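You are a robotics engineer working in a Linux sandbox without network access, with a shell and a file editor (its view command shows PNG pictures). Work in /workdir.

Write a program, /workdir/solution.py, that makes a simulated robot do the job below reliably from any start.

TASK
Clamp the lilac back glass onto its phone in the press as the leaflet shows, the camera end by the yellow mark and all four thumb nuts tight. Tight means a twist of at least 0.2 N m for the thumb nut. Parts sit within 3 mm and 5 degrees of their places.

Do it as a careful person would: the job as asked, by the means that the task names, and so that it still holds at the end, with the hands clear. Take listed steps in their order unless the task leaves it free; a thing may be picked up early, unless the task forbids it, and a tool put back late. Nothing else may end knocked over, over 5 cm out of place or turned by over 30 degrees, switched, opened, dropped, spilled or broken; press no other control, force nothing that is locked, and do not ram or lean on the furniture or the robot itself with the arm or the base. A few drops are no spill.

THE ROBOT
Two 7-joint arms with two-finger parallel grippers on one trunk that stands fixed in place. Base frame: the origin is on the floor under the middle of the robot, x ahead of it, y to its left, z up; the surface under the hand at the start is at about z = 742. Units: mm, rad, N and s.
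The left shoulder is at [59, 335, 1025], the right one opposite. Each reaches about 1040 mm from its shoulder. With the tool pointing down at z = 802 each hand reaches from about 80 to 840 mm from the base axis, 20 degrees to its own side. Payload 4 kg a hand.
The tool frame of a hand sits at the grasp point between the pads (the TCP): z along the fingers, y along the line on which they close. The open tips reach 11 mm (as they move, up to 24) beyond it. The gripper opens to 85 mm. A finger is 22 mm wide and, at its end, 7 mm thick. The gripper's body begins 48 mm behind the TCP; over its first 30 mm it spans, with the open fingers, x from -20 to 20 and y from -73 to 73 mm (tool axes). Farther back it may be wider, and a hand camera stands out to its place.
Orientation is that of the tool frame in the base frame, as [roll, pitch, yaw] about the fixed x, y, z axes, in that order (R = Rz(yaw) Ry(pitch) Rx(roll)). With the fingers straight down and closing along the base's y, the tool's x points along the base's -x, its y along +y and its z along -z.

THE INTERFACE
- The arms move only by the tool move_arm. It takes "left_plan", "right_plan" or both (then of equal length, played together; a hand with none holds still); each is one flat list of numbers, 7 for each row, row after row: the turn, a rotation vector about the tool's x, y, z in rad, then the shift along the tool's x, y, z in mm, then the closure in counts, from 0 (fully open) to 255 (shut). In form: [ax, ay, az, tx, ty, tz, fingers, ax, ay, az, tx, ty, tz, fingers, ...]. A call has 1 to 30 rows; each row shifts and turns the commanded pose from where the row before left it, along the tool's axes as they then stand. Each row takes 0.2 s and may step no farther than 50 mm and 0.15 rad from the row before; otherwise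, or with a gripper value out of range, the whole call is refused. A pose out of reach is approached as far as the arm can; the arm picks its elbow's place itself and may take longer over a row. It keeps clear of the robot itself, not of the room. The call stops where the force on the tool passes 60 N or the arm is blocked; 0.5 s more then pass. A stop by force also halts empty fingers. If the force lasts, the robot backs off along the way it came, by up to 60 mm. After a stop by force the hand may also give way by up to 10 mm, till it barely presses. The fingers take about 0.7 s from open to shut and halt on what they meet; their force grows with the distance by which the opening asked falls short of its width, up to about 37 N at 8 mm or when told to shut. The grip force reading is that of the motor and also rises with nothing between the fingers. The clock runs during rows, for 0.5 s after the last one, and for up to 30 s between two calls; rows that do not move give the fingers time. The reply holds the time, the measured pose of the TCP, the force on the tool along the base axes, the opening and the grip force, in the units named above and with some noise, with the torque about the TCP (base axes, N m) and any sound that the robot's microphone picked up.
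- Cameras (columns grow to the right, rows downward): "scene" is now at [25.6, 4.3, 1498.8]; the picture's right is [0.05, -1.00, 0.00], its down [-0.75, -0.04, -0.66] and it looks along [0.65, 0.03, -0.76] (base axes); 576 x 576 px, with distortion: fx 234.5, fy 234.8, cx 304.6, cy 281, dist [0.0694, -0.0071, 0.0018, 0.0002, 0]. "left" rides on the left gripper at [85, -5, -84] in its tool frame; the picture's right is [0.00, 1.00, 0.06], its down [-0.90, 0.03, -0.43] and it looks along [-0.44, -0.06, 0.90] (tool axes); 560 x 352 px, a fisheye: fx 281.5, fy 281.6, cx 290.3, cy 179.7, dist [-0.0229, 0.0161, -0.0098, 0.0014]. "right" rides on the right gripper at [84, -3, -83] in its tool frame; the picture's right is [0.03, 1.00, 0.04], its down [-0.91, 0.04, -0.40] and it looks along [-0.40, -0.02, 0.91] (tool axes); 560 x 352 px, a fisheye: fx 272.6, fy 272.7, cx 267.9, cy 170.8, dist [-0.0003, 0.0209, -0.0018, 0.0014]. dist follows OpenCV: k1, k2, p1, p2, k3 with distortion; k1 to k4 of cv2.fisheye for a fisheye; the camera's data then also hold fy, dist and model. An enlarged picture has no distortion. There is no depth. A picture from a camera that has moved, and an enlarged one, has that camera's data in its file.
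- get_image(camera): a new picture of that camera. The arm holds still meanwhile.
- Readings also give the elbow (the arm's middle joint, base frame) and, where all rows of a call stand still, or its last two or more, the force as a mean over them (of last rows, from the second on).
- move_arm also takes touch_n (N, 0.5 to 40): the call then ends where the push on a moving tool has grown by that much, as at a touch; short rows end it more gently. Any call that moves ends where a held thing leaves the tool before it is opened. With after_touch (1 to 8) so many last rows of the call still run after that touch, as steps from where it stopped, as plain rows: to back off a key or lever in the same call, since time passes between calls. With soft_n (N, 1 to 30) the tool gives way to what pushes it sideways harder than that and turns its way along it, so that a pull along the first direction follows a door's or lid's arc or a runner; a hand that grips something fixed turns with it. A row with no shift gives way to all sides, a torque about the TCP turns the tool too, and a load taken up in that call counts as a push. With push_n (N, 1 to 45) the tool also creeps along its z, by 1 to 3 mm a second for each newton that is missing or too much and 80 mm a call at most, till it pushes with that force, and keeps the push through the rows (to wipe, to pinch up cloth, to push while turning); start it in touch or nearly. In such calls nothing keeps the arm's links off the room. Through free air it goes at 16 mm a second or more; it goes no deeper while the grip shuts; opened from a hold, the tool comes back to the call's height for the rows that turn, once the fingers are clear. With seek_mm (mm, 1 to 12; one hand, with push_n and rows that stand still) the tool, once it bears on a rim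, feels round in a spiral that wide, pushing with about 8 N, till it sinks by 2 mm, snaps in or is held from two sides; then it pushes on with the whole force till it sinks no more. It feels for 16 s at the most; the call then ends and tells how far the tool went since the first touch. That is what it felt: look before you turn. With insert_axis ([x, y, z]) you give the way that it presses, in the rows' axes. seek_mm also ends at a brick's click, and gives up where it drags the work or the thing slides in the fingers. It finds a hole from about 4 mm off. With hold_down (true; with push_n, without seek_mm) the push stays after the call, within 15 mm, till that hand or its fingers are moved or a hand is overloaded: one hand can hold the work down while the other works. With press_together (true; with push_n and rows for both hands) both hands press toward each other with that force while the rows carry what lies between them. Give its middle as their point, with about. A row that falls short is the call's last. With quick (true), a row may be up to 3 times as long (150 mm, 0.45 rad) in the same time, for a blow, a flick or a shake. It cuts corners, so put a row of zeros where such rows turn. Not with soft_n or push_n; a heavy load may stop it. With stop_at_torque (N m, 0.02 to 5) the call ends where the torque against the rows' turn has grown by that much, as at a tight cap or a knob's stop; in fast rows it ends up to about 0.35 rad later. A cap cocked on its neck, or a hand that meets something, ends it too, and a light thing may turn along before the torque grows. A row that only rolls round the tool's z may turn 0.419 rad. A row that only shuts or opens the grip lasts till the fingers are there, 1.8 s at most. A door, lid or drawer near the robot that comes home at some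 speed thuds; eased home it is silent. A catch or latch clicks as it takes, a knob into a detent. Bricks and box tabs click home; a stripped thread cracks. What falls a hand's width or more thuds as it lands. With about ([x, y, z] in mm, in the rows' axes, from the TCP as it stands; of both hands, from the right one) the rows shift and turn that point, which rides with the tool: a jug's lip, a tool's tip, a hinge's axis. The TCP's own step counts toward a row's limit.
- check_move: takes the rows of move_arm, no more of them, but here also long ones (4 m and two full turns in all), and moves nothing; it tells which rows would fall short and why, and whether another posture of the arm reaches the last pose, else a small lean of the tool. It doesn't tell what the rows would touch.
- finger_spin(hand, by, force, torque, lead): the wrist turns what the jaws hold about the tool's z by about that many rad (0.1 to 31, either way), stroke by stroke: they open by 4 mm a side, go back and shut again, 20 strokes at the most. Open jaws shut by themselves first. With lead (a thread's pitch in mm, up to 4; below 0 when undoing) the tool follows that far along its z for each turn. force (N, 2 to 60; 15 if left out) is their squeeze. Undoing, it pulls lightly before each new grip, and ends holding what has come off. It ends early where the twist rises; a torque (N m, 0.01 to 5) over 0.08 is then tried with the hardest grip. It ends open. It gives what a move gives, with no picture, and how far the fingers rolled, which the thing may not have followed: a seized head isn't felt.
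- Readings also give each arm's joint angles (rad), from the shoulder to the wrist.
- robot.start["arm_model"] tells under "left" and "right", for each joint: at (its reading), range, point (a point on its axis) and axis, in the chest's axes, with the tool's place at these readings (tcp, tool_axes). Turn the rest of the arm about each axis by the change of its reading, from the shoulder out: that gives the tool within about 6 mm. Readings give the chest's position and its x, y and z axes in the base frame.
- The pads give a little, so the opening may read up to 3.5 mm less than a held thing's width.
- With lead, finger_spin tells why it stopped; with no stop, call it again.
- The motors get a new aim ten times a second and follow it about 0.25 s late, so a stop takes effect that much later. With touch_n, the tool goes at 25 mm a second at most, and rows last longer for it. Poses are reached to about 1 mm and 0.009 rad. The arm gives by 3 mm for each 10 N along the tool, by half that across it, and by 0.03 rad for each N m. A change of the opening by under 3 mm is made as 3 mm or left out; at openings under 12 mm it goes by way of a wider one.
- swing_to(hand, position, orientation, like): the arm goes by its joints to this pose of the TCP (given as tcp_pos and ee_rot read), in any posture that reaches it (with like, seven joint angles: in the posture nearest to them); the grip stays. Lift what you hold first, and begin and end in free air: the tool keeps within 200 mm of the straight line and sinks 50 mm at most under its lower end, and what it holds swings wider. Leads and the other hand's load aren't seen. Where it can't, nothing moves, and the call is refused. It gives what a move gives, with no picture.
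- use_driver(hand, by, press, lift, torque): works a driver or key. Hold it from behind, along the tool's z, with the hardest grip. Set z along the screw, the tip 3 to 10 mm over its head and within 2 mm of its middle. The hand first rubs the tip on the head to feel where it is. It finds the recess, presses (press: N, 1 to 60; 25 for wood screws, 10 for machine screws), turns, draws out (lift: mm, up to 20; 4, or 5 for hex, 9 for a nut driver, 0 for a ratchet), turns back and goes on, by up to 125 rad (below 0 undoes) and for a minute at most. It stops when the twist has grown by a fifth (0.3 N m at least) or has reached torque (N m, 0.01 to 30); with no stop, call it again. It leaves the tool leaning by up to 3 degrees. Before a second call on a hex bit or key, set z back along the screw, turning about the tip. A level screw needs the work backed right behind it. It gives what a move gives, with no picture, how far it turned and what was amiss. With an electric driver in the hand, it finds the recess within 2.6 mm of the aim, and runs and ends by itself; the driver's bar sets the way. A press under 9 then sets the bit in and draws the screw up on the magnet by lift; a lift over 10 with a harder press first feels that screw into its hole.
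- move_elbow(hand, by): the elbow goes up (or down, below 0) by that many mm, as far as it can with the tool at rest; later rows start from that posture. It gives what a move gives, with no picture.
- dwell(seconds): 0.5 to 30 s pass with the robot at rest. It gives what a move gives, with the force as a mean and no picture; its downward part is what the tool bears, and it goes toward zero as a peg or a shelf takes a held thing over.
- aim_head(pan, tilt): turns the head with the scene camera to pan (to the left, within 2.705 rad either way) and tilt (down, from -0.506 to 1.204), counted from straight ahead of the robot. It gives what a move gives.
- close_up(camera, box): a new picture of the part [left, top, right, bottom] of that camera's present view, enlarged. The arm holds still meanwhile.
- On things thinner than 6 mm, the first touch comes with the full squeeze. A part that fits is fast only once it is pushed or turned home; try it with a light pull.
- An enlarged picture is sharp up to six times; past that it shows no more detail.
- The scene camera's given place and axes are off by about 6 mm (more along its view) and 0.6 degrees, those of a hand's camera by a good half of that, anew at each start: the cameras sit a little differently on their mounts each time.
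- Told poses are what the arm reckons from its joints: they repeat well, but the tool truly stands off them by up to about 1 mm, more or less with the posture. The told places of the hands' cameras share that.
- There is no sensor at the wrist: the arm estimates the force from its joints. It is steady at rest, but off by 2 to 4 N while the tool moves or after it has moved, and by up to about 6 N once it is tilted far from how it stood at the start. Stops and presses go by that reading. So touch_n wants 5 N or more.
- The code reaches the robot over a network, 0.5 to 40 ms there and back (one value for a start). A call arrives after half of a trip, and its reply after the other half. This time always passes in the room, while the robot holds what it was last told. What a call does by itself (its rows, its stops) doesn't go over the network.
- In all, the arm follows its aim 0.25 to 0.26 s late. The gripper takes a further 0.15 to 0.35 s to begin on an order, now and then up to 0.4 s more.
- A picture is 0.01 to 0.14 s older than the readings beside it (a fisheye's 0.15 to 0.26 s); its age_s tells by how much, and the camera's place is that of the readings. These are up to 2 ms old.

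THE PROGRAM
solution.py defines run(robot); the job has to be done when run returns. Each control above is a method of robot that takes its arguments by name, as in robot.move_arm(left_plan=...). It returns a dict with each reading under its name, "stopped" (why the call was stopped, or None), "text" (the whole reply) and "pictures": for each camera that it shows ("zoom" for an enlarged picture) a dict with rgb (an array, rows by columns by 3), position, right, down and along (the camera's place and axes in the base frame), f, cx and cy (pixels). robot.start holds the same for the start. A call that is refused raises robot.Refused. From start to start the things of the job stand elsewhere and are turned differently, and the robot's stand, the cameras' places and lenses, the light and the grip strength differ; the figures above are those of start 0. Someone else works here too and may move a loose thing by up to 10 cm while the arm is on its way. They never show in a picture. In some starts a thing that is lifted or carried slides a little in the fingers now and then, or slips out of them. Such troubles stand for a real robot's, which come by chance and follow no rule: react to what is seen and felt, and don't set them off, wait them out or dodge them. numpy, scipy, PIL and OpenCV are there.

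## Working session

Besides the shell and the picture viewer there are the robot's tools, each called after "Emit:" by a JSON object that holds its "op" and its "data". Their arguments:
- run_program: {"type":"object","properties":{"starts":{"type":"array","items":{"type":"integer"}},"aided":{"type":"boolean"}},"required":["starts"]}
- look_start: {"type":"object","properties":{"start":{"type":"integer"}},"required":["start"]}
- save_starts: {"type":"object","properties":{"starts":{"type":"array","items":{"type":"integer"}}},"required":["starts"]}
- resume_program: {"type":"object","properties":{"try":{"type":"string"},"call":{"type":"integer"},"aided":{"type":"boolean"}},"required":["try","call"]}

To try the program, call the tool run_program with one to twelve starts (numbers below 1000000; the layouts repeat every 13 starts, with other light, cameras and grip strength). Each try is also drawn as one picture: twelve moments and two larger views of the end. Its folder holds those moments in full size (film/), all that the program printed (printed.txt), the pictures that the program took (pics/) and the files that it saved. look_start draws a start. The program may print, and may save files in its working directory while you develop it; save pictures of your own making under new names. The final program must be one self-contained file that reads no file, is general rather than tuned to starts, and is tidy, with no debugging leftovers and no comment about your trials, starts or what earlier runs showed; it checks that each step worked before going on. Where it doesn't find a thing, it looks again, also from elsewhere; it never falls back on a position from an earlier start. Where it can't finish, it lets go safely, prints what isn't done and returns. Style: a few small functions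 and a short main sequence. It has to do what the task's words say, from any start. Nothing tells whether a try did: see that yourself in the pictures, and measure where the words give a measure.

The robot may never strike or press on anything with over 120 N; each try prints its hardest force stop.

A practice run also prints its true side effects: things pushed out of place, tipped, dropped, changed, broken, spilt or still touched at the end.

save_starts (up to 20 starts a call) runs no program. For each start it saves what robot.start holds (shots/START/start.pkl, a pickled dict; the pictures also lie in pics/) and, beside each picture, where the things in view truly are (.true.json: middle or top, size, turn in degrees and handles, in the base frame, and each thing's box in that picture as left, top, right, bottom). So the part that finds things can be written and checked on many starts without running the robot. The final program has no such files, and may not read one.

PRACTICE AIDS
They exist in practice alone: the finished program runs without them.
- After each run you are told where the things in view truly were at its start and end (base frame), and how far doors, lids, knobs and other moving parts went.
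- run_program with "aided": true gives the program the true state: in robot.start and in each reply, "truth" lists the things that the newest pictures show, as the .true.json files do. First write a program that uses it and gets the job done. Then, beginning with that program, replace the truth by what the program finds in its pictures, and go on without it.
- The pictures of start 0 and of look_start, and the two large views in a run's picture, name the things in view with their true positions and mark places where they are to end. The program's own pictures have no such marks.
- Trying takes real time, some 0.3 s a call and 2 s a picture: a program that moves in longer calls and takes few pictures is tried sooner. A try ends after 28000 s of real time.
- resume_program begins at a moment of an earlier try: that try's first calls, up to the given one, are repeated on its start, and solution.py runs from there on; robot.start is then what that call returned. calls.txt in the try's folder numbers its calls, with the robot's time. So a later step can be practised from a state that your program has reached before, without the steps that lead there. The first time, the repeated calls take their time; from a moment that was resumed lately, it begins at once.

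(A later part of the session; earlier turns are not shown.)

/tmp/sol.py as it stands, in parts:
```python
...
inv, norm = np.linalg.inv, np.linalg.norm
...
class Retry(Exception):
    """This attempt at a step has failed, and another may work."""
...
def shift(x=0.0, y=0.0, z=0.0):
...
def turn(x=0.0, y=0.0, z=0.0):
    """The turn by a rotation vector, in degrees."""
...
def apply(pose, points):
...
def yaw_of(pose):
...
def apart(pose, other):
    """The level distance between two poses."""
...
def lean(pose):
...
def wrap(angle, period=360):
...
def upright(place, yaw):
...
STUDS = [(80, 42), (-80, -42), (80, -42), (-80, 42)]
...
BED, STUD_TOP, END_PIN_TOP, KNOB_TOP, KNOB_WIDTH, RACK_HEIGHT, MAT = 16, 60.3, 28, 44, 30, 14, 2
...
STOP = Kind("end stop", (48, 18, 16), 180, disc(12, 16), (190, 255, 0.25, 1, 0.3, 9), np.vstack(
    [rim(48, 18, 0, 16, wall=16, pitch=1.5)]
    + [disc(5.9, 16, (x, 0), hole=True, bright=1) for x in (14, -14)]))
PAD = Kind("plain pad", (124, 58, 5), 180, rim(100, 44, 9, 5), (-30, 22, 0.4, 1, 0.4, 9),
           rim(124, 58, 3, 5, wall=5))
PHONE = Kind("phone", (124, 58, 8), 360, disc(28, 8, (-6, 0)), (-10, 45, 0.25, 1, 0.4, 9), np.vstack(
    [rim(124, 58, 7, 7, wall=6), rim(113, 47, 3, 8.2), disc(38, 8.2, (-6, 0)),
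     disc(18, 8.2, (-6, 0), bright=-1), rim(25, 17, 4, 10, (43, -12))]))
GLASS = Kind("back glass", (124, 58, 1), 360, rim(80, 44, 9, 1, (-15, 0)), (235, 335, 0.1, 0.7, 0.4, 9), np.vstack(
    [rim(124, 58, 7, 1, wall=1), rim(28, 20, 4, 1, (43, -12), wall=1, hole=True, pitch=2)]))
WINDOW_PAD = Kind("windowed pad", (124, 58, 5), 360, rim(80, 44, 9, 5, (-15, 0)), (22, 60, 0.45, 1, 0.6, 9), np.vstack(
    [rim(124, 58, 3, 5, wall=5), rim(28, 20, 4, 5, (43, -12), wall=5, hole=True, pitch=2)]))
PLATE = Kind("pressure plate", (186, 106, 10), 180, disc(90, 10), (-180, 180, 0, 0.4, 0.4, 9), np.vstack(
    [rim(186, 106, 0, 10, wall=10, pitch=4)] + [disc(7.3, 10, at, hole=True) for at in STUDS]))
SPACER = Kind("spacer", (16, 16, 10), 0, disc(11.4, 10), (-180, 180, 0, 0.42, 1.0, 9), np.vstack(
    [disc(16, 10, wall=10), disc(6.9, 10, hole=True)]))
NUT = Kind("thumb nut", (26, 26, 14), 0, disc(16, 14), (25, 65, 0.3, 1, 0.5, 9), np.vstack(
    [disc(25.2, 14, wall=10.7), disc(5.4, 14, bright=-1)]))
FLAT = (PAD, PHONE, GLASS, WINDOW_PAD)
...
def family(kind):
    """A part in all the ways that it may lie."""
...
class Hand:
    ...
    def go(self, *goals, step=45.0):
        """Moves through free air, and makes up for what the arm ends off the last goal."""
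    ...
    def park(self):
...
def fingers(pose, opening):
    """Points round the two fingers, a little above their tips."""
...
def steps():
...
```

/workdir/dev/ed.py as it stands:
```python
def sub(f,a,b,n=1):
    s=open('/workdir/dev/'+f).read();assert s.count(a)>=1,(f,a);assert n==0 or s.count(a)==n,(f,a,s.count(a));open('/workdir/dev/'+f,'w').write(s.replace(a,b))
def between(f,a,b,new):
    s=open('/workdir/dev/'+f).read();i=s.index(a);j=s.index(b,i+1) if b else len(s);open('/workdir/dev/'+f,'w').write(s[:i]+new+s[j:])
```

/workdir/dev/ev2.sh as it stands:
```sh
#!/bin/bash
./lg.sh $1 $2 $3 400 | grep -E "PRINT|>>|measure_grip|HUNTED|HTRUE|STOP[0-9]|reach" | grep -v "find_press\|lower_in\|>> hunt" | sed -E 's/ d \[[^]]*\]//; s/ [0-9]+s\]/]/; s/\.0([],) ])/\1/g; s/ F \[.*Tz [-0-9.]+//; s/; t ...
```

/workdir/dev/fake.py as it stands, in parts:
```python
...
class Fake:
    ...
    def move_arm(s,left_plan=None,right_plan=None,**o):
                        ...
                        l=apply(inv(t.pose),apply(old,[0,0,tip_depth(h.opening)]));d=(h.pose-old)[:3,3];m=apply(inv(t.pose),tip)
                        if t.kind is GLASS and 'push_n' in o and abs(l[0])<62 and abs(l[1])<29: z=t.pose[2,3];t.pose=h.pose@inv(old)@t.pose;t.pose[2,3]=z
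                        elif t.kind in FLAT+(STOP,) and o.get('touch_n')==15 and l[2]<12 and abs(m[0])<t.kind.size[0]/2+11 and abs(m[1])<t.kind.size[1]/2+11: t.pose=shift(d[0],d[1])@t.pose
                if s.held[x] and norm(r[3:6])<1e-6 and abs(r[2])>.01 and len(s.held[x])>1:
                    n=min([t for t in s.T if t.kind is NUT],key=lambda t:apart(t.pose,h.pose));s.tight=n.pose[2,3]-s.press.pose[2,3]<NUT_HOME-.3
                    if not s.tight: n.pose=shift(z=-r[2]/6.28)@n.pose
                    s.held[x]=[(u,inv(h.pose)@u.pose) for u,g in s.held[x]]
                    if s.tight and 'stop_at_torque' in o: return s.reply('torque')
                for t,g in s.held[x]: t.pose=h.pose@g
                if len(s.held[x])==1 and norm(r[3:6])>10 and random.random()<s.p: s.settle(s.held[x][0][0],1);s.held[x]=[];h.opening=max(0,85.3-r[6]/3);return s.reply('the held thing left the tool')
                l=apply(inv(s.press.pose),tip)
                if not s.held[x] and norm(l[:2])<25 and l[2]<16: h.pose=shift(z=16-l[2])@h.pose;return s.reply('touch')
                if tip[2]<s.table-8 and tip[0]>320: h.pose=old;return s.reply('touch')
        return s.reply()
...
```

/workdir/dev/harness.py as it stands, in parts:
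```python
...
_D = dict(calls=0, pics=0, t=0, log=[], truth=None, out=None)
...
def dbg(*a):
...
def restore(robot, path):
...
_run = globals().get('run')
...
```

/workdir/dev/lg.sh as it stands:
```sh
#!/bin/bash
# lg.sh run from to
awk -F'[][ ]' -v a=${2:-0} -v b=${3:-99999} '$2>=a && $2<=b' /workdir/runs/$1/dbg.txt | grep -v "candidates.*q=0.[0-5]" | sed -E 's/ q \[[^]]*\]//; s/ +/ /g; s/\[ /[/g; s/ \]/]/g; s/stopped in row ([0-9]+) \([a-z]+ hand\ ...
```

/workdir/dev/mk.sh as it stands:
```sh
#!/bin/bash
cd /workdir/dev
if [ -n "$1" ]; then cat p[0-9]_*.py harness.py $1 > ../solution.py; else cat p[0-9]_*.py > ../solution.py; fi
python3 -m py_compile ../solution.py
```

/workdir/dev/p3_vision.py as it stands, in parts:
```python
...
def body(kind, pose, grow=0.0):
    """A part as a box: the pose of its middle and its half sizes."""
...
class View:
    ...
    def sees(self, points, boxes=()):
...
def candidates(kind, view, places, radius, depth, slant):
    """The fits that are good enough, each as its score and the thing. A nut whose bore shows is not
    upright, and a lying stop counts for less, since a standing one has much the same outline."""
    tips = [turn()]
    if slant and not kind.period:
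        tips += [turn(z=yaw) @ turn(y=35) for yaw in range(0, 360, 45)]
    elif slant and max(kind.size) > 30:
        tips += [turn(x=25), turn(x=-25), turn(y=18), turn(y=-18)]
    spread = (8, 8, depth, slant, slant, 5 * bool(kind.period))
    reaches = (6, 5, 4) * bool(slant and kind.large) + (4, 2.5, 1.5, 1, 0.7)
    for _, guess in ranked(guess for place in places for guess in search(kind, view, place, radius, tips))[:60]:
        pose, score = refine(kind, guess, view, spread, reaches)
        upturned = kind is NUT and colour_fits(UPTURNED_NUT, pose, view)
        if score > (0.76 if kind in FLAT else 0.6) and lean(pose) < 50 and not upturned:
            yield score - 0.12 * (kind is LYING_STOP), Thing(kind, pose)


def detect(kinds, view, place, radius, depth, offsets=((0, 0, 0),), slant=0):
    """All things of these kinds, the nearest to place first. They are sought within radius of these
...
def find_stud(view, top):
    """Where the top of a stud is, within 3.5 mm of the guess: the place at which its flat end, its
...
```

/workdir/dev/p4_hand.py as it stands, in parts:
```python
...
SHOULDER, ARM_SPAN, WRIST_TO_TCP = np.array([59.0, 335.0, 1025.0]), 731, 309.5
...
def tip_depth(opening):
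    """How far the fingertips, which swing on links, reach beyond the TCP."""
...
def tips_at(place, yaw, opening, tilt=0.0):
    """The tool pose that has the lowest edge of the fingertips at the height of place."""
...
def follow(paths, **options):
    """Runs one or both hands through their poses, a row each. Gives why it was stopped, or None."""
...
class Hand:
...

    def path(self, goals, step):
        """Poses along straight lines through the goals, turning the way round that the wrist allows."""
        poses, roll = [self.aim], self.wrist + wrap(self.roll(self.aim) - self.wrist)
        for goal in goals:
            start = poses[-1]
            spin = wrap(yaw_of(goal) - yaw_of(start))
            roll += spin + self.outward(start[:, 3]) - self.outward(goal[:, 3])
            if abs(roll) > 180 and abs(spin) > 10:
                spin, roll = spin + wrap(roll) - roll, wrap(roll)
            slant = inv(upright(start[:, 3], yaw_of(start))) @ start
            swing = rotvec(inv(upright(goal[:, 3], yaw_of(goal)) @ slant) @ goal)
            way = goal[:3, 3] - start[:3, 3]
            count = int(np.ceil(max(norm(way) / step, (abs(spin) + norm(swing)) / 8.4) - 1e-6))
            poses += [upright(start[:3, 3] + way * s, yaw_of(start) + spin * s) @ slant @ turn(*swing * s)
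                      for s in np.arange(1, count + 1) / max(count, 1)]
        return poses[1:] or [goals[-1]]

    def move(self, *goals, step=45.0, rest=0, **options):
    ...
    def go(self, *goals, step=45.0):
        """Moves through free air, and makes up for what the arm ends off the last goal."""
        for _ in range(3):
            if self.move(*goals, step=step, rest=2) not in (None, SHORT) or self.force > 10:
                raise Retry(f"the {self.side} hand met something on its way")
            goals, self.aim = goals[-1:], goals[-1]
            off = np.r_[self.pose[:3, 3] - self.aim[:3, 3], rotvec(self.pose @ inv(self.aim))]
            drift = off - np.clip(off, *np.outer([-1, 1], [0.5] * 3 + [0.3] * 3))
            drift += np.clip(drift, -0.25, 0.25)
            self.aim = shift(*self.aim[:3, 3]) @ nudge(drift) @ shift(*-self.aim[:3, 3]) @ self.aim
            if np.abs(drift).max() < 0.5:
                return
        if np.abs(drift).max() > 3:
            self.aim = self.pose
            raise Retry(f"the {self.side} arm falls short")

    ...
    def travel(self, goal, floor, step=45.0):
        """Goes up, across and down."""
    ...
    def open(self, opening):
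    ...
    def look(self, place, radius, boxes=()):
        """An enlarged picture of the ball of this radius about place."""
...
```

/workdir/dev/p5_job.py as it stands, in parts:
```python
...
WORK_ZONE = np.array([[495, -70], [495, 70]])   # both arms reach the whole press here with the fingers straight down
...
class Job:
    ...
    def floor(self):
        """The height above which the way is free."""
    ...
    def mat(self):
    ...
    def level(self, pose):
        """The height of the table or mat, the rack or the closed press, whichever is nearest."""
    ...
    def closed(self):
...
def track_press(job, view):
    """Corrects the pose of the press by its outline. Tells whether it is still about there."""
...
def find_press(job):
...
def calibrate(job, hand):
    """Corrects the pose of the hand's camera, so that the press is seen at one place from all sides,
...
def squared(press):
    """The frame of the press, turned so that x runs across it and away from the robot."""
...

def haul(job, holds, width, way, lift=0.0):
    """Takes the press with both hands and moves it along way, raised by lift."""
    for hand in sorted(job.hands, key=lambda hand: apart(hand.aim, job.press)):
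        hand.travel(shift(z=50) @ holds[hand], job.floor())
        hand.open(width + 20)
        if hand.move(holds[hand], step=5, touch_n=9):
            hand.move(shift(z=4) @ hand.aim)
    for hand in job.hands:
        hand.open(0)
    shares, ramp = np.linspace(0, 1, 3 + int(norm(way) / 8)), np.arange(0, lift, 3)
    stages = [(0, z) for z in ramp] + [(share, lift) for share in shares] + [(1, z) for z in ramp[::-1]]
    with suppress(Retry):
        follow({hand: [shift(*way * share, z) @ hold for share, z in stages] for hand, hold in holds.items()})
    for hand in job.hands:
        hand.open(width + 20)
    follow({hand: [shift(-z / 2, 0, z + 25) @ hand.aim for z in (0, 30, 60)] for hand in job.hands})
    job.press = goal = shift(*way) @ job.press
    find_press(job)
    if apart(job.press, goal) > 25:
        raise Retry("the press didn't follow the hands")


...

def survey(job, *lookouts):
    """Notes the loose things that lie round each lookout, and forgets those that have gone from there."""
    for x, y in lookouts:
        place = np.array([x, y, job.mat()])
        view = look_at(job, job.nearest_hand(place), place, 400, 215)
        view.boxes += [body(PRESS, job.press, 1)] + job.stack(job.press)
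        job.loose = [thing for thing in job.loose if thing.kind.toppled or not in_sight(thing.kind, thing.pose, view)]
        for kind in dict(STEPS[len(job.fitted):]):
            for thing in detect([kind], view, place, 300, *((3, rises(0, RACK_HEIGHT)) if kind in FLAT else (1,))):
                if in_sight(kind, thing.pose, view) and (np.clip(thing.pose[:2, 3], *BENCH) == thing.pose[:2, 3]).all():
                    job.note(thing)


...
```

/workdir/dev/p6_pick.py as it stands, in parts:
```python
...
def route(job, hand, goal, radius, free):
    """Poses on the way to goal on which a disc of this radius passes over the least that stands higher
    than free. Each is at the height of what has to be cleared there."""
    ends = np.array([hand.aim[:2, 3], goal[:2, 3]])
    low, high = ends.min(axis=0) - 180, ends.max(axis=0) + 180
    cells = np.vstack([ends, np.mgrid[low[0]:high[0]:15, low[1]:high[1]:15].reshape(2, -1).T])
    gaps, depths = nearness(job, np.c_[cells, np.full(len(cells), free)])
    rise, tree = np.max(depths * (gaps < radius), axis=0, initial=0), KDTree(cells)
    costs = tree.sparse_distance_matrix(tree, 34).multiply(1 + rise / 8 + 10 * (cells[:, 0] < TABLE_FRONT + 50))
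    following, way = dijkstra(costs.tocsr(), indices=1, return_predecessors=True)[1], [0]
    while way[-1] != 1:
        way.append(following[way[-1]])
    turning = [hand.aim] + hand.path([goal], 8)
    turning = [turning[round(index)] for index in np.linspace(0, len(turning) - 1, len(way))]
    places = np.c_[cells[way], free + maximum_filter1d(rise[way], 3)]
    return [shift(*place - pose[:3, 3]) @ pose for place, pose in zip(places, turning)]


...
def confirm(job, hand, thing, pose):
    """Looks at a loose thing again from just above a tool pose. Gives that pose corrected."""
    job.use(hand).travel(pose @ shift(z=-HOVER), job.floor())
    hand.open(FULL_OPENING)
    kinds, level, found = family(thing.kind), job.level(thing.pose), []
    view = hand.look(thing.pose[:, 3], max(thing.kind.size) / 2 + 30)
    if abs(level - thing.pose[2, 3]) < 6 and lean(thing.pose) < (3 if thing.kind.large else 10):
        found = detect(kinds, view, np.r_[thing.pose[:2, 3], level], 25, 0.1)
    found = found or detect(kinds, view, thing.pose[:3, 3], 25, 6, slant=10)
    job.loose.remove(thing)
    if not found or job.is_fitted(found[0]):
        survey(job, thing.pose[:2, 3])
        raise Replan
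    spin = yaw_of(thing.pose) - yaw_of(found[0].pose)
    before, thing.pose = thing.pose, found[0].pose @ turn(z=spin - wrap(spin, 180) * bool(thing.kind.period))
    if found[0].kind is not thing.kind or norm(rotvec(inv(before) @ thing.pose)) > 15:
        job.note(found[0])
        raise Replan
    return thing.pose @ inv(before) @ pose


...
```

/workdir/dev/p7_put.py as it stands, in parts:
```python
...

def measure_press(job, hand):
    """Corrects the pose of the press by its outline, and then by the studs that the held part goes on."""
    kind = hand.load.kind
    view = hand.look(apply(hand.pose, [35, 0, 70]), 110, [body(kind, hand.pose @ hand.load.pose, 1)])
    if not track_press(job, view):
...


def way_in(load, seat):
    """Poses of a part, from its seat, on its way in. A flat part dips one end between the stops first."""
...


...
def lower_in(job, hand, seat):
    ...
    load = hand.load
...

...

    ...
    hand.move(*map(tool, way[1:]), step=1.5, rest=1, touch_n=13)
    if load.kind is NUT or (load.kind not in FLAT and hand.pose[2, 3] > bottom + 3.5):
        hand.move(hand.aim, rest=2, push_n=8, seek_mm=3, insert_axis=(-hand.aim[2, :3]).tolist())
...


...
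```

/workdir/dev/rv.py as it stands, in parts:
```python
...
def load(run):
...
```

View /workdir/view/m.png

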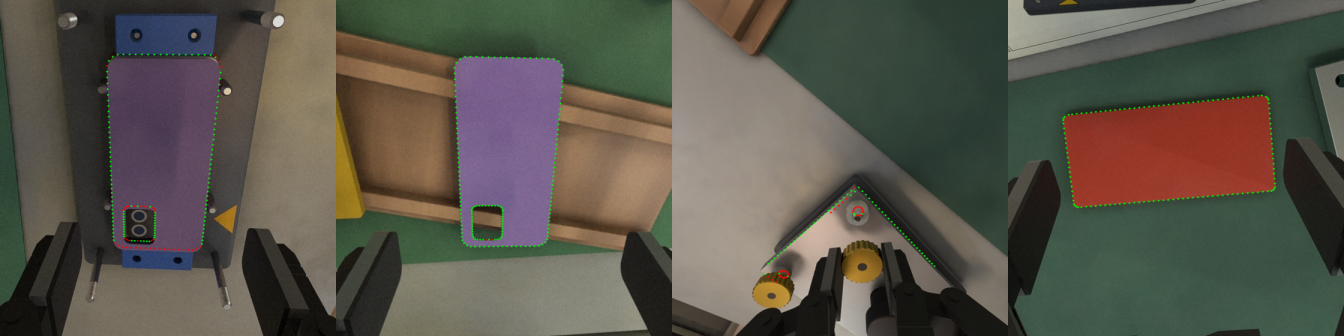

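```bash
cd /workdir/dev; cat > edit.py <<'EOF'
from ed import *
between('p5_job.py','def haul(','def survey','''def haul(job, holds, openings, goal, lift=0.0):
    """Takes the press from its ends with both hands and moves it to goal, raised by lift. holds are
    the tool poses in its squared frame, and openings those of the fingers when free and when holding."""
    start, way, spin = squared(job.press), goal[:3, 3] - job.press[:3, 3], wrap(yaw_of(goal) - yaw_of(job.press))

    def tool(hand, share, z, aside=0):
        return shift(*way * share + [0, 0, z]) @ start @ turn(z=spin * share) @ shift(y=aside * hand.sign) @ holds[hand]

    for hand in sorted(job.hands, key=lambda hand: apart(hand.aim, job.press)):
        hand.travel(tool(hand, 0, 50, 21), job.floor())
        hand.open(openings[0])
        if hand.move(tool(hand, 0, 0, 21), step=5, touch_n=9):
            job.busy = hand
            raise Retry("the fingers met something beside the press")
    ramp, shares = np.arange(0, lift, 3), np.linspace(0, 1, 3 + int(norm(way) / 8 + abs(spin) / 4))
    inward = [(0, 0, aside) for aside in range(18, -1, -3)]
    across = [(0, z) for z in ramp] + [(share, lift) for share in shares] + [(1, z) for z in ramp[::-1]]
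    outward = [(1, 0, aside) for aside in range(0, 22, 3)] + [(1, z, 21) for z in (25, 55, 85)]
    for stages, opening in zip((inward, across, outward), (*openings, openings[0])):
        for hand in job.hands:
            hand.open(opening)
        with suppress(Retry):
            follow({hand: [tool(hand, *stage) @ inv(tool(hand, *stages[0])) @ hand.aim for stage in stages] for hand in job.hands})
    job.press = goal.copy()
    find_press(job)
    if apart(job.press, goal) > 25:
        raise Retry("the press didn't follow the hands")


def set_up(job):
    """Finds the press, draws it within easy reach of both arms by its near studs and calibrates their cameras on it."""
    find_press(job)
    job.home = job.press if job.home is None else job.home
    way, (along, across) = np.clip(job.press[:2, 3], *WORK_ZONE) - job.press[:2, 3], STUDS[0]
    if norm(way) > 25 and not job.closed():
        holds = {hand: tips_at((-across, along * hand.sign, BED + 21), 90 * hand.sign, 6, -8) for hand in job.hands}
        haul(job, holds, (26, 0), shift(*way) @ job.press)
    for hand in sorted(job.hands, key=lambda hand: apart(hand.aim, job.press)):
        if not hand.table:
            calibrate(job, hand)


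def put_press_back(job):
    """Hooks the corners of the fingertips under both ends of the plate, and lifts the closed press
    over the mat's edge to where it stood. It ends no more askew than the arms can reach."""
    holds = {hand: tips_at((0, (PLATE.size[0] / 2 - 4) * hand.sign, BED - 5.5), -90 * hand.sign, 60, 40) for hand in job.hands}
    spin = np.clip(yaw_of(squared(job.home)), -12, 12) - yaw_of(squared(job.press))
    haul(job, holds, (60, 60), upright((*job.home[:2, 3], job.mat()), yaw_of(job.press) + spin), lift=15)


''')
sub('p5_job.py','range(18, -1, -3)','range(21, -1, -3)')
sub('p4_hand.py','''            if np.abs(drift).max() < 0.5:
                return
''','''            if not 0.5 < np.abs(drift).max() < 20:
                break
''')
sub('p6_pick.py','''    cells = np.vstack([ends, np.mgrid[low[0]:high[0]:15, low[1]:high[1]:15].reshape(2, -1).T])
''','''    cells = np.vstack([ends, np.mgrid[low[0]:high[0]:15, low[1]:high[1]:15].reshape(2, -1).T])
    stretch = norm(cells - hand.shoulder[:2], axis=1)
    cells = cells[stretch <= max(*stretch[:2], ARM_SPAN - 20)]
''')
between('p6_pick.py','    kinds, level, found = family','    job.loose.remove(thing)','''    kinds, view = family(thing.kind), hand.look(thing.pose[:, 3], max(thing.kind.size) / 2 + 30)
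    found = (detect(kinds, view, np.r_[thing.pose[:2, 3], job.level(thing.pose)], 25, 0.1)
             or detect(kinds, view, thing.pose[:3, 3], 25, 6, slant=10))
''')
sub('p3_vision.py','0.76 if kind in FLAT else 0.6','0.76 if kind in FLAT or depth < 1 else 0.6')
between('p7_put.py','def measure_press','def way_in','''def measure_press(job, hand, seat):
    """Corrects the pose of the press by its outline, and then by the stud that a held spacer or nut goes on."""
    kind = hand.load.kind
    view = hand.look(apply(hand.pose, [35, 0, 70]), 110, [body(kind, hand.pose @ hand.load.pose, 1)])
    if not track_press(job, view):
        raise Retry("the press isn't where it was")
    top = apply(job.press, (*seat[:2, 3], STUD_TOP))
    if kind in (SPACER, NUT) and view.sees(top):
        job.press = shift(*find_stud(hand.look(top, 20), top) - top) @ job.press


''')
sub('p7_put.py','measure_press(job, hand)\n','measure_press(job, hand, seat)\n')
sub('p7_put.py','if load.kind is NUT or (load.kind not in FLAT and hand.pose[2, 3] > bottom + 3.5):','if load.kind not in FLAT and hand.pose[2, 3] > bottom + 3.5:')
# fake: hooks
sub('fake.py','''                for t,g in s.held[x]: t.pose=h.pose@g\n''','''                for t,g in s.held[x]: t.pose=h.pose@g
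                l=apply(inv(s.press.pose),apply(old,[0,0,tip_depth(h.opening)]))
                if x=='left' and len(P)==2 and abs(lean(old)-40)<1 and len(rows)>11 and abs(abs(l[0])-89)<1:
                    for t in [u for u in s.T if apart(u.pose,s.press.pose)<95]: t.pose=h.pose@inv(old)@t.pose
''')
EOF
python3 edit.py; python3 fake.py 0.015 26; ./mk.sh e15.py
```

```text
0:418/4 placed 15 ['Stopped, as the press is nowhere to be seen. Not done: putting the pre'] 
1:550/10 placed 15 ['Stopped, as the press is nowhere to be seen. Not done: putting the pre'] 
2:465/6 placed 15 ['Stopped, as the press is nowhere to be seen. Not done: putting the pre'] 
3:450/4 placed 15 ['Stopped, as the press is nowhere to be seen. Not done: putting the pre'] 
4:459/5 placed 15 ['Stopped, as the press is nowhere to be seen. Not done: putting the pre'] 
5:449/5 placed 15 ['Stopped, as the press is nowhere to be seen. Not done: putting the pre'] 
6:451/5 placed 15 ['Stopped, as the press is nowhere to be seen. Not done: putting the pre'] 
7:428/4 placed 15 ['Stopped, as the press is nowhere to be seen. Not done: putting the pre'] 
8:383/2 placed 15 ['Stopped, as the press is nowhere to be seen. Not done: putting the pre'] 
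9:556/11 placed 15 ['Stopped, as the press is nowhere to be seen. Not done: putting the pre'] 
10:392/3 placed 15 ['Stopped, as the press is nowhere to be seen. Not done: putting the pre'] 
11:444/4 placed 15 ['Stopped, as the press is nowhere to be seen. Not done: putting the pre'] 
12:462/6 placed 15 ['Stopped, as the press is nowhere to be seen. Not done: putting the pre'] 
13:613/10 placed 15 ['Stopped, as the press is nowhere to be seen. Not done: putting the pre'] 
14:436/3 placed 15 ['Stopped, as the press is nowhere to be seen. Not done: putting the pre'] 
15:468/6 placed 15 ['Stopped, as the press is nowhere to be seen. Not done: putting the pre'] 
16:459/7 placed 15 ['Stopped, as the press is nowhere to be seen. Not done: putting the pre'] 
17:477/6 placed 15 ['Stopped, as the press is nowhere to be seen. Not done: putting the pre'] 
18:461/4 placed 15 ['Stopped, as the press is nowhere to be seen. Not done: putting the pre'] 
19:431/5 placed 15 ['Stopped, as the press is nowhere to be seen. Not done: putting the pre'] 
20:516/9 placed 15 ['Stopped, as the press is nowhere to be seen. Not done: putting the pre'] 
21:441/5 placed 15 ['Stopped, as the press is nowhere to be seen. Not done: putting the pre'] 
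22:458/5 placed 15 ['Stopped, as the press is nowhere to be seen. Not done: putting the pre'] 
23:393/2 placed 15 ['Stopped, as the press is nowhere to be seen. Not done: putting the pre'] 
24:465/4 placed 15 ['Stopped, as the press is nowhere to be seen. Not done: putting the pre'] 
25:389/2 placed 15 ['Stopped, as the press is nowhere to be seen. Not done: putting the pre'] 
```

```bash
cd /workdir/dev; cat > edit.py <<'EOF'
from ed import *
sub('fake.py','len(rows)>11 and abs(abs(l[0])-89)<1:','abs(abs(l[0])-89)<1 and abs(r[4])>.5:')
EOF
python3 edit.py; python3 fake.py 0.015 26 | head -5; ./mk.sh e15.py
```

```text
0:405/4 1:537/10 2:452/6 3:437/4 4:446/5 5:435/5 6:438/5 7:415/4 8:369/2 9:543/11 10:379/3 11:431/4 12:448/6 13:600/10 14:423/3 15:455/6 16:446/7 17:464/6 18:447/4 19:418/5 20:503/9 21:427/5 22:445/5 23:380/2 24:452/4 25:375/2 
```

Emit:
{"op": "resume_program", "data": {"try": "028_start25", "call": 598, "aided": true}}

```text
start 25: the program ran to its end; ended at 1724 s after 39 calls; force stops 0; side effects: none; picture: runs/031_start25/film.png
truly, at the start (base frame, mm): press base middle [692.0, -21.0, 768.0], turned -118.0 degrees; plain silicone pad middle [831.0, -39.0, 741.0], turned -106.0 degrees; freshly glued phone middle [669.0, 223.0, 757.0], turned 72.0 degrees; lilac back glass middle [767.0, 211.0, 753.0], turned 82.0 degrees; windowed silicone pad middle [870.0, 198.0, 755.0], turned 73.0 degrees; pressure plate middle [826.0, -243.0, 760.0], turned -90.0 degrees; end stop middle [668.0, -198.0, 746.0], turned 106.0 degrees; end stop middle [711.0, -289.0, 746.0], turned -66.0 degrees; nylon spacer middle [748.0, -185.0, 743.0], turned -84.0 degrees; nylon spacer middle [697.0, -257.0, 743.0], turned -102.0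 degrees; nylon spacer middle [667.0, 117.0, 743.0], turned -99.0 degrees; nylon spacer middle [596.0, -265.0, 743.0], turned -112.0 degrees; thumb nut middle [615.0, -143.0, 745.0], turned -69.0 degrees; thumb nut middle [645.0, -312.0, 745.0], turned -75.0 degrees; thumb nut middle [749.0, 120.0, 745.0], turned -96.0 degrees; thumb nut middle [629.0, -239.0, 745.0], turned -99.0 degrees
truly, at the end (base frame, mm): press base middle [689.0, -14.0, 768.0], turned -102.0 degrees; pressure plate middle [690.0, -14.0, 794.0], turned -102.0 degrees; end stop middle [704.0, 56.0, 762.0], turned 78.0 degrees; end stop middle [673.0, -85.0, 762.0], turned -102.0 degrees; nylon spacer middle [665.0, 72.0, 787.0], turned -43.0 degrees; nylon spacer middle [747.0, 55.0, 787.0], turned -52.0 degrees; nylon spacer middle [713.0, -100.0, 787.0], turned -111.0 degrees; nylon spacer middle [631.0, -84.0, 787.0], turned -99.0 degrees; thumb nut middle [713.0, -101.0, 799.0], turned -26.0 degrees; thumb nut middle [665.0, 73.0, 799.0], turned -48.0 degrees; thumb nut middle [631.0, -83.0, 799.0], turned -46.0 degrees; thumb nut middle [747.0, 55.0, 799.0], turned -108.0 degrees; black lead middle [578.0, 536.0, 741.0]; black round plug middle [656.0, 529.0, 744.0], turned -44.0 degrees; new element middle [654.0, -620.0, 778.0], turned -77.0 degrees; element stand middle [654.0, -620.0, 748.0], turned -77.0 degrees
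back: the press didn't follow the hands
real 159
```

```bash
cd /workdir/dev; ./lg.sh 031_start25 5 39 230 | grep -v "fit\|>>" | sed -n '1,12p;21,32p' | sed -E 's/ Tz [-0-9.]+//'
```

```text
[5 1647s] r [447.6 -120. 817.6] [-179.9 -39.9 63.7] w 85.3 0.0 F [-1.9,-0.4,1.0] 
[6 1648s] r [447.6 -120. 817.6] [-179.9 -39.9 63.7] w 60.3 0.2 F [-1.8,-0.4,0.9] 
[7 1650s] r [447.8 -120.3 767.3] [-179.8 -39.9 63.7] w 60.3 0.0 F [-1.4,-0.2,1.5] t9
[8 1655s] l [554.5 98.9 817.2] [179.9 -39.8 -116.] w 41.1 0.0 F [-1.1,0.3,-1.9] 
[9 1656s] l [555.7 98.7 817.3] [179.9 -39.8 -116.] w 41.1 0.1 F [-0.9,0.0,-2.4] 
[10 1657s] l [555.7 98.7 817.3] [179.9 -39.8 -116.] w 60.1 0.1 F [-1.0,0.1,-2.4] 
[11 1660s] l [555.8 99.3 768.1] [179.9 -39.8 -116.] w 60.1 0.1 F [0.4,-0.9,-1.6] t9
[12 1662s] l [548.9 85.2 767.5] [179.9 -39.5 -116.2] w 60.8 0.8 F [2.9,6.9,-2.9] 
[13 1668s] l [688.3 89.1 782.9] [179.6 -39.6 -104.8] w 61.6 4.4 F [-4.7,11.8,-0.2] 
[14 1671s] l [717.7 81.2 770.3] [179.7 -40. -101.8] w 59.5 0.0 F [1.8,1.1,1.4] 
[15 1674s] l [721.4 101. 855.3] [179.7 -39.9 -101.8] w 60.1 0.1 F [0.6,1.4,-4.5] 
[16 1678s] l [481. 400.8 991.] [-179.8 0. -14.9] w 60.1 0.1 F [0.8,-0.6,-2.8] 
[27 1692s] r [634.7 -135.8 817.9] [-179.9 -40. 93.4] w 60.3 0.2 F [-2.9,-1.7,1.0] 
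[28 1694s] r [634.7 -135.9 767.4] [-179.8 -40. 93.4] w 60.3 0.1 F [-0.1,-0.5,0.6] t9
[29 1698s] l [620.3 107.4 817.8] [-180. -39.9 -86.6] w 60.1 0.1 F [0.1,-0.8,-1.8] 
[30 1701s] l [620.6 107.4 768.4] [179.9 -39.9 -86.5] w 60.1 0.0 F [0.8,-1.8,-2.0] t9
[31 1704s] l [622.7 93.7 770.2] [179.9 -39.8 -86.6] w 56.7 0.1 F [-0.2,6.4,-1.0] 
[32 1710s] l [718.9 87.6 769.8] [180. -39.5 -102.2] w 60.1 1.4 F [0.1,9.5,-2.3] 
[33 1713s] l [721. 100.8 855.3] [179.9 -39.9 -102.1] w 59.5 0.0 F [-1.2,-0.2,-2.8] 
[34 1717s] l [480.6 400. 991.2] [-179.8 0. -15.1] w 59.5 0.0 F [0.0,-1.3,-2.1] 
[35 1720s] r [673.9 -52.1 1050.7] [-180. -15.2 26.4] w 60.3 0.1 F [-3.5,0.6,1.3] 
[36 1721s] r [673.9 -52.4 1051.2] [-180. -15.2 26.4] w 85.3 0.0 F [-2.5,0.1,1.2] 
[38 1721s] NUTS after [689.0,-14.0,768.0] -102.0 0 [(76,54.0),(54,54.0),(56,54.0),(-6,54.0)]
[38 1721s] CHECKPOINT back
```

```bash
cd /workdir/dev; cat > e17.py <<'EOF'
def dev(robot):
    job=restore(robot,'/workdir/runs/028_start25/ck125.pkl');S=squared(job.press);H=job.hands
    for tilt,op,z0,inter in((40,60,10.5,4),(40,60,10.5,9),(50,60,9.5,6),(40,85,10.5,9)):
        def tool(h,z,a): return S@shift(0,a*h.sign,z)@tips_at((0,93*h.sign,z0),-90*h.sign,op,tilt)
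        def both(*st): follow({h:[tool(h,*s) for s in st+st[-1:]*2] for h in H})
        def rep(tag):
            l=_D['last'];r=robot.get_image(camera='left');b=[t for t in r['truth'] if 'base' in t['name']][0]
            dbg('RES',tag,*[np.r_[(inv(S)@h.pose@shift(z=tip_depth(op)))[1:3,3],np.array(l[h.side+'_force'])@S[:3,1:3],h.opening] for h in H],b['foot_top_z'][0],b['tilt']);return r
        for h in H[::-1]:
            h.travel(tool(h,50,21),job.floor());h.open(op);h.go(tool(h,0,21))
        both(*[(0,a) for a in np.linspace(21,0,8)]);rep(f'{tilt} {op} {inter} touch')
        both(*[(0,a) for a in np.linspace(0,-inter,4)]);rep('in')
        for z in (6,12,18): both((z-3,-inter),(z,-inter));r=rep(f'up{z}')
        cv2.imwrite(f'hook{tilt}_{op}_{inter}.png',np.asarray(r['pictures']['left']['rgb'])[...,::-1])
        both(*[(z,-inter) for z in range(18,-1,-3)]);both(*[(0,a) for a in np.linspace(-inter,21,8)])
    for h in H: h.park()
EOF
./mk.sh e17.py
```

```text
(no output)
```

Emit:
{"op": "resume_program", "data": {"try": "028_start25", "call": 598, "aided": true}}

```text
start 25: the program ran to its end; ended at 1685 s after 35 calls; force stops 0; side effects: none; picture: runs/032_start25/film.png
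truly, at the start (base frame, mm): press base middle [692.0, -21.0, 768.0], turned -118.0 degrees; plain silicone pad middle [831.0, -39.0, 741.0], turned -106.0 degrees; freshly glued phone middle [669.0, 223.0, 757.0], turned 72.0 degrees; lilac back glass middle [767.0, 211.0, 753.0], turned 82.0 degrees; windowed silicone pad middle [870.0, 198.0, 755.0], turned 73.0 degrees; pressure plate middle [826.0, -243.0, 760.0], turned -90.0 degrees; end stop middle [668.0, -198.0, 746.0], turned 106.0 degrees; end stop middle [711.0, -289.0, 746.0], turned -66.0 degrees; nylon spacer middle [748.0, -185.0, 743.0], turned -84.0 degrees; nylon spacer middle [697.0, -257.0, 743.0], turned -102.0 degrees; nylon spacer middle [667.0, 117.0, 743.0], turned -99.0 degrees; nylon spacer middle [596.0, -265.0, 743.0], turned -112.0 degrees; thumb nut middle [615.0, -143.0, 745.0], turned -69.0 degrees; thumb nut middle [645.0, -312.0, 745.0], turned -75.0 degrees; thumb nut middle [749.0, 120.0, 745.0], turned -96.0 degrees; thumb nut middle [629.0, -239.0, 745.0], turned -99.0 degrees
truly, at the end (base frame, mm): press base middle [497.0, -6.0, 766.0], turned -116.0 degrees; pressure plate middle [498.0, -6.0, 792.0], turned -116.0 degrees; nylon spacer middle [495.0, 84.0, 785.0], turned -57.0 degrees; nylon spacer middle [570.0, 47.0, 785.0], turned -66.0 degrees; nylon spacer middle [499.0, -96.0, 785.0], turned -125.0 degrees; nylon spacer middle [424.0, -59.0, 785.0], turned -113.0 degrees; thumb nut middle [499.0, -96.0, 797.0], turned -40.0 degrees; thumb nut middle [495.0, 84.0, 797.0], turned -62.0 degrees; thumb nut middle [424.0, -59.0, 797.0], turned -60.0 degrees; thumb nut middle [570.0, 47.0, 797.0], turned -122.0 degrees; ribbed wooden rest middle [771.0, 212.0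, 745.0], turned -101.0 degrees; black lead middle [578.0, 536.0, 741.0]
olution.py", line 499, in follow
    raise Retry("it slipped out of the fingers")
<run_path>.Retry: it slipped out of the fingers

real 135
```

```bash
cd /workdir/dev; ./lg.sh 032_start25 | grep RES | sed 's/^.*RES//'
```

```text
 40 60 4 touch [93.6 17.6 1. -2.1 60.1] [-94.1 17.2 -5.1 -0.2 60.1] 736.0 0
 in [93.5 17.5 5.9 -1.5 60.3] [-94.1 17. -12.9 1.2 60.3] 736.0 0
 up6 [93.7 17.6 5.7 -11.5 60.1] [-94.1 17.3 -11. -10.1 60.1] 736.0 0
 up12 [95.6 19.8 6.8 -17.3 59.3] [-94.9 20.8 -8.1 -15. 59.3] 736.0 1
 up18 [96.1 25.2 7.6 -19.6 59.3] [-94.9 26.2 -7. -17.6 59.3] 741.0 1
 40 60 9 touch [94.7 17.8 3. -1.3 60.1] [-93.2 17.3 -2.2 -0.8 60.1] 736.0 0
 in [94.3 17.5 12.5 -0.7 60.8] [-93.4 17.7 -19.2 0.8 56.7] 736.0 0
 up6 [94.5 17.7 11.7 -10.6 60.1] [-93. 17.2 -16.1 -11.5 60.1] 736.0 0
 up12 [94.5 19.8 12. -17.8 60.1] [-93.5 20.7 -13.5 -17.3 59.5] 738.0 1
 up18 [94.8 25.6 12.6 -19. 60.1] [-93.3 26.3 -12. -16.6 59.3] 743.0 1
```

```bash
cd /workdir/dev; cat > edit.py <<'EOF'
from ed import *
between('p5_job.py','def haul(','def set_up','''def together(job, moves, rows, opening):
    """Sets the opening of both hands, and then displaces them at once, each by its move."""
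    goals = {hand: move @ hand.aim for hand, move in zip(job.hands, moves)}
    for hand in job.hands:
        hand.open(opening)
    for _ in range(3):
        with suppress(Retry):
            return follow({hand: hand.path([goal], np.inf, rows) for hand, goal in goals.items()})
    raise Retry("the hands are stopped again and again")


def haul(job, holds, free, firm, goal, lift=0.0):
    """Takes the press from its ends with both hands and moves it to goal, raised by lift. holds are
    the tool poses in its squared frame, and free and firm the openings of the fingers."""
    def aside(press, by):
        return [shift(*squared(press)[:3, 1] * by * hand.sign) for hand in job.hands]

    for hand in sorted(job.hands, key=lambda hand: apart(hand.aim, job.press)):
        beside = squared(job.press) @ shift(y=25 * hand.sign) @ holds[hand]
        hand.travel(shift(z=50) @ beside, job.floor())
        hand.open(free)
        if hand.move(beside, step=5, touch_n=9):
            raise Retry("the fingers met something beside the press")
    together(job, aside(job.press, -25), 8, free)
    for move, rows in ((shift(z=lift), 7), (goal @ inv(job.press), 30), (shift(z=-lift), 7)):
        together(job, [move, move], rows, firm)
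    together(job, aside(goal, 25), 8, free)
    together(job, [shift(-30, 0, 85)] * 2, 3, free)
    job.press = goal.copy()
    find_press(job)
    if apart(job.press, goal) > 25:
        raise Retry("the press didn't follow the hands")


''')
sub('p5_job.py','(26, 0), shift','26, 0, shift')
sub('p5_job.py','(60, 60), upright','60, 60, upright')
sub('p5_job.py','lift=15','lift=21')
sub('p5_job.py','PLATE.size[0] / 2 - 4','PLATE.size[0] / 2 - 8')
sub('p4_hand.py','def path(self, goals, step):','def path(self, goals, step, rows=0):')
sub('p4_hand.py','max(norm(way) / step, (abs','max(rows, norm(way) / step, (abs')
sub('fake.py','abs(abs(l[0])-89)<1','abs(abs(l[0])-85)<1')
EOF
python3 edit.py; python3 fake.py 0.015 26 | head -5; ./mk.sh e15.py
```

```text
0:410/4 1:557/10 2:453/6 3:442/4 4:451/5 5:440/5 6:442/5 7:420/4 8:374/2 9:598/12 10:387/3 11:436/4 12:453/6 13:605/10 14:428/3 15:460/6 16:454/7 17:458/6 18:452/4 19:423/5 20:535/9 21:432/5 22:448/5 23:384/2 24:457/4 25:379/2 
```

Emit:
{"op": "resume_program", "data": {"try": "028_start25", "call": 598, "aided": true}}

```text
start 25: the program ran to its end; ended at 1687 s after 22 calls; force stops 0; side effects: none; picture: runs/033_start25/film.png
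truly, at the start (base frame, mm): press base middle [692.0, -21.0, 768.0], turned -118.0 degrees; plain silicone pad middle [831.0, -39.0, 741.0], turned -106.0 degrees; freshly glued phone middle [669.0, 223.0, 757.0], turned 72.0 degrees; lilac back glass middle [767.0, 211.0, 753.0], turned 82.0 degrees; windowed silicone pad middle [870.0, 198.0, 755.0], turned 73.0 degrees; pressure plate middle [826.0, -243.0, 760.0], turned -90.0 degrees; end stop middle [668.0, -198.0, 746.0], turned 106.0 degrees; end stop middle [711.0, -289.0, 746.0], turned -66.0 degrees; nylon spacer middle [748.0, -185.0, 743.0], turned -84.0 degrees; nylon spacer middle [697.0, -257.0, 743.0], turned -102.0 degrees; nylon spacer middle [667.0, 117.0, 743.0], turned -99.0 degrees; nylon spacer middle [596.0, -265.0, 743.0], turned -112.0 degrees; thumb nut middle [615.0, -143.0, 745.0], turned -69.0 degrees; thumb nut middle [645.0, -312.0, 745.0], turned -75.0 degrees; thumb nut middle [749.0, 120.0, 745.0], turned -96.0 degrees; thumb nut middle [629.0, -239.0, 745.0], turned -99.0 degrees
truly, at the end (base frame, mm): press base middle [693.0, -16.0, 768.0], turned -102.0 degrees; pressure plate middle [693.0, -16.0, 794.0], turned -102.0 degrees; end stop middle [708.0, 55.0, 762.0], turned 78.0 degrees; end stop middle [678.0, -87.0, 762.0], turned -102.0 degrees; nylon spacer middle [668.0, 70.0, 787.0], turned -42.0 degrees; nylon spacer middle [750.0, 54.0, 787.0], turned -51.0 degrees; nylon spacer middle [717.0, -102.0, 787.0], turned -110.0 degrees; nylon spacer middle [636.0, -86.0, 787.0], turned -98.0 degrees; thumb nut middle [718.0, -103.0, 799.0], turned -25.0 degrees; thumb nut middle [668.0, 71.0, 799.0], turned -47.0 degrees; thumb nut middle [636.0, -86.0, 799.0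], turned -46.0 degrees; thumb nut middle [750.0, 54.0, 799.0], turned -108.0 degrees; black lead middle [578.0, 536.0, 741.0]; black round plug middle [656.0, 529.0, 744.0], turned -44.0 degrees; new element middle [654.0, -620.0, 778.0], turned -77.0 degrees; element stand middle [654.0, -620.0, 748.0], turned -77.0 degrees
real 94
```

```bash
cd /workdir/dev; ./lg.sh 033_start25 11 39 230 | grep -v "fit\|>>" | sed -n '1,8p' | sed -E 's/ Tz [-0-9.]+//'; grep NUTS ../runs/033_start25/dbg.txt
```

```text
[11 1661s] l [548.6 85.2 767.8] [-180. -39.3 -116.3] w 60.8 2.4 F [4.5,12.6,-0.1] 
[12 1663s] l [546.9 86.1 778.7] [179.3 -39. -115.6] w 60.3 0.5 F [5.0,11.2,-18.7] 
[13 1670s] l [714.4 88. 771.5] [178.4 -39.1 -100.7] w 59.5 0.0 F [1.4,10.2,-16.0] 
[14 1672s] l [718.2 86.3 769.7] [179.7 -39.5 -101.8] w 60.8 0.7 F [-0.7,10.7,-1.6] 
[15 1674s] l [720.6 101.8 769.2] [180. -40. -102.3] w 60.1 0.1 F [-1.3,0.2,-2.7] 
[16 1676s] l [690.9 101.3 854.4] [-179.9 -39.8 -102.3] w 60.1 0.1 F [-0.8,0.8,-2.8] 
[17 1680s] l [480.3 401.2 991.] [179.9 -0.1 -15.] w 60.1 0.0 F [-1.7,0.9,-2.9] 
[18 1683s] r [673.1 -51.9 1051.4] [179.8 -14.8 26.5] w 59.5 0.1 F [-2.7,-0.9,0.6] 
[4 1643s] NUTS before [500.0, -9.0, 766.0] -116.0 0 [(76, 54.0), (54, 54.0), (56, 54.0), (-6, 54.0)]
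[21 1684s] NUTS after [693.0, -16.0, 768.0] -102.0 0 [(77, 54.0), (55, 54.0), (56, 54.0), (-6, 54.0)]
```

```bash
cd /workdir/dev; sed -i 's/lift=21/lift=26/' p5_job.py; cat > e18.py <<'EOF'
import random as _rnd
_carry=carry
def carry(job,hand,goal):
    k=hand.load.kind.name
    if _sys._getframe(1).f_code.co_name=='lower_in' and _D['todo'].get(k,0)>0: _D['todo'][k]-=1;_D['drop']=_rnd.random()
    _carry(job,hand,goal)
def _hook(r,n,k):
    if n=='move_arm' and _D.get('drop'):
        key=[a for a in k if 'plan' in a][0];rows=np.reshape(k[key],(-1,7)).copy();i=max(0,int(_D['drop']*(len(rows)-1))-2);_D['drop']=None
        dbg('DROP at row',i,'of',len(rows));rows[i:,6]-=27;rows=rows[:i+4];rep=dict(r.move_arm(**{key:rows.ravel().tolist()}));rep['stopped']='the held thing left the tool';return rep
    return getattr(r,n)(**k)
def dev(robot):
    _rnd.seed(str(robot.start['left_tcp_pos'])+SEED);_D['hook']=_hook;_D['todo']={k.name:n for k,n in TODO}
    global steps
    S=[s for s in steps() if s[1] not in (start_nut,tighten,put_press_back)][:UPTO];steps=lambda:S
    _run(robot)
SEED,UPTO='a',15
TODO=[(STOP,1),(PAD,1),(PHONE,1),(GLASS,1),(WINDOW_PAD,1),(PLATE,1),(SPACER,2),(NUT,2)]
_pr=print
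def print(*a,**k):
    if 'slipped' in str(a[0]): dbg('PRINT',*a)
    else: _pr(*[str(x)[:100] for x in a],**k)
EOF
./mk.sh e18.py
```

```text
(no output)
```

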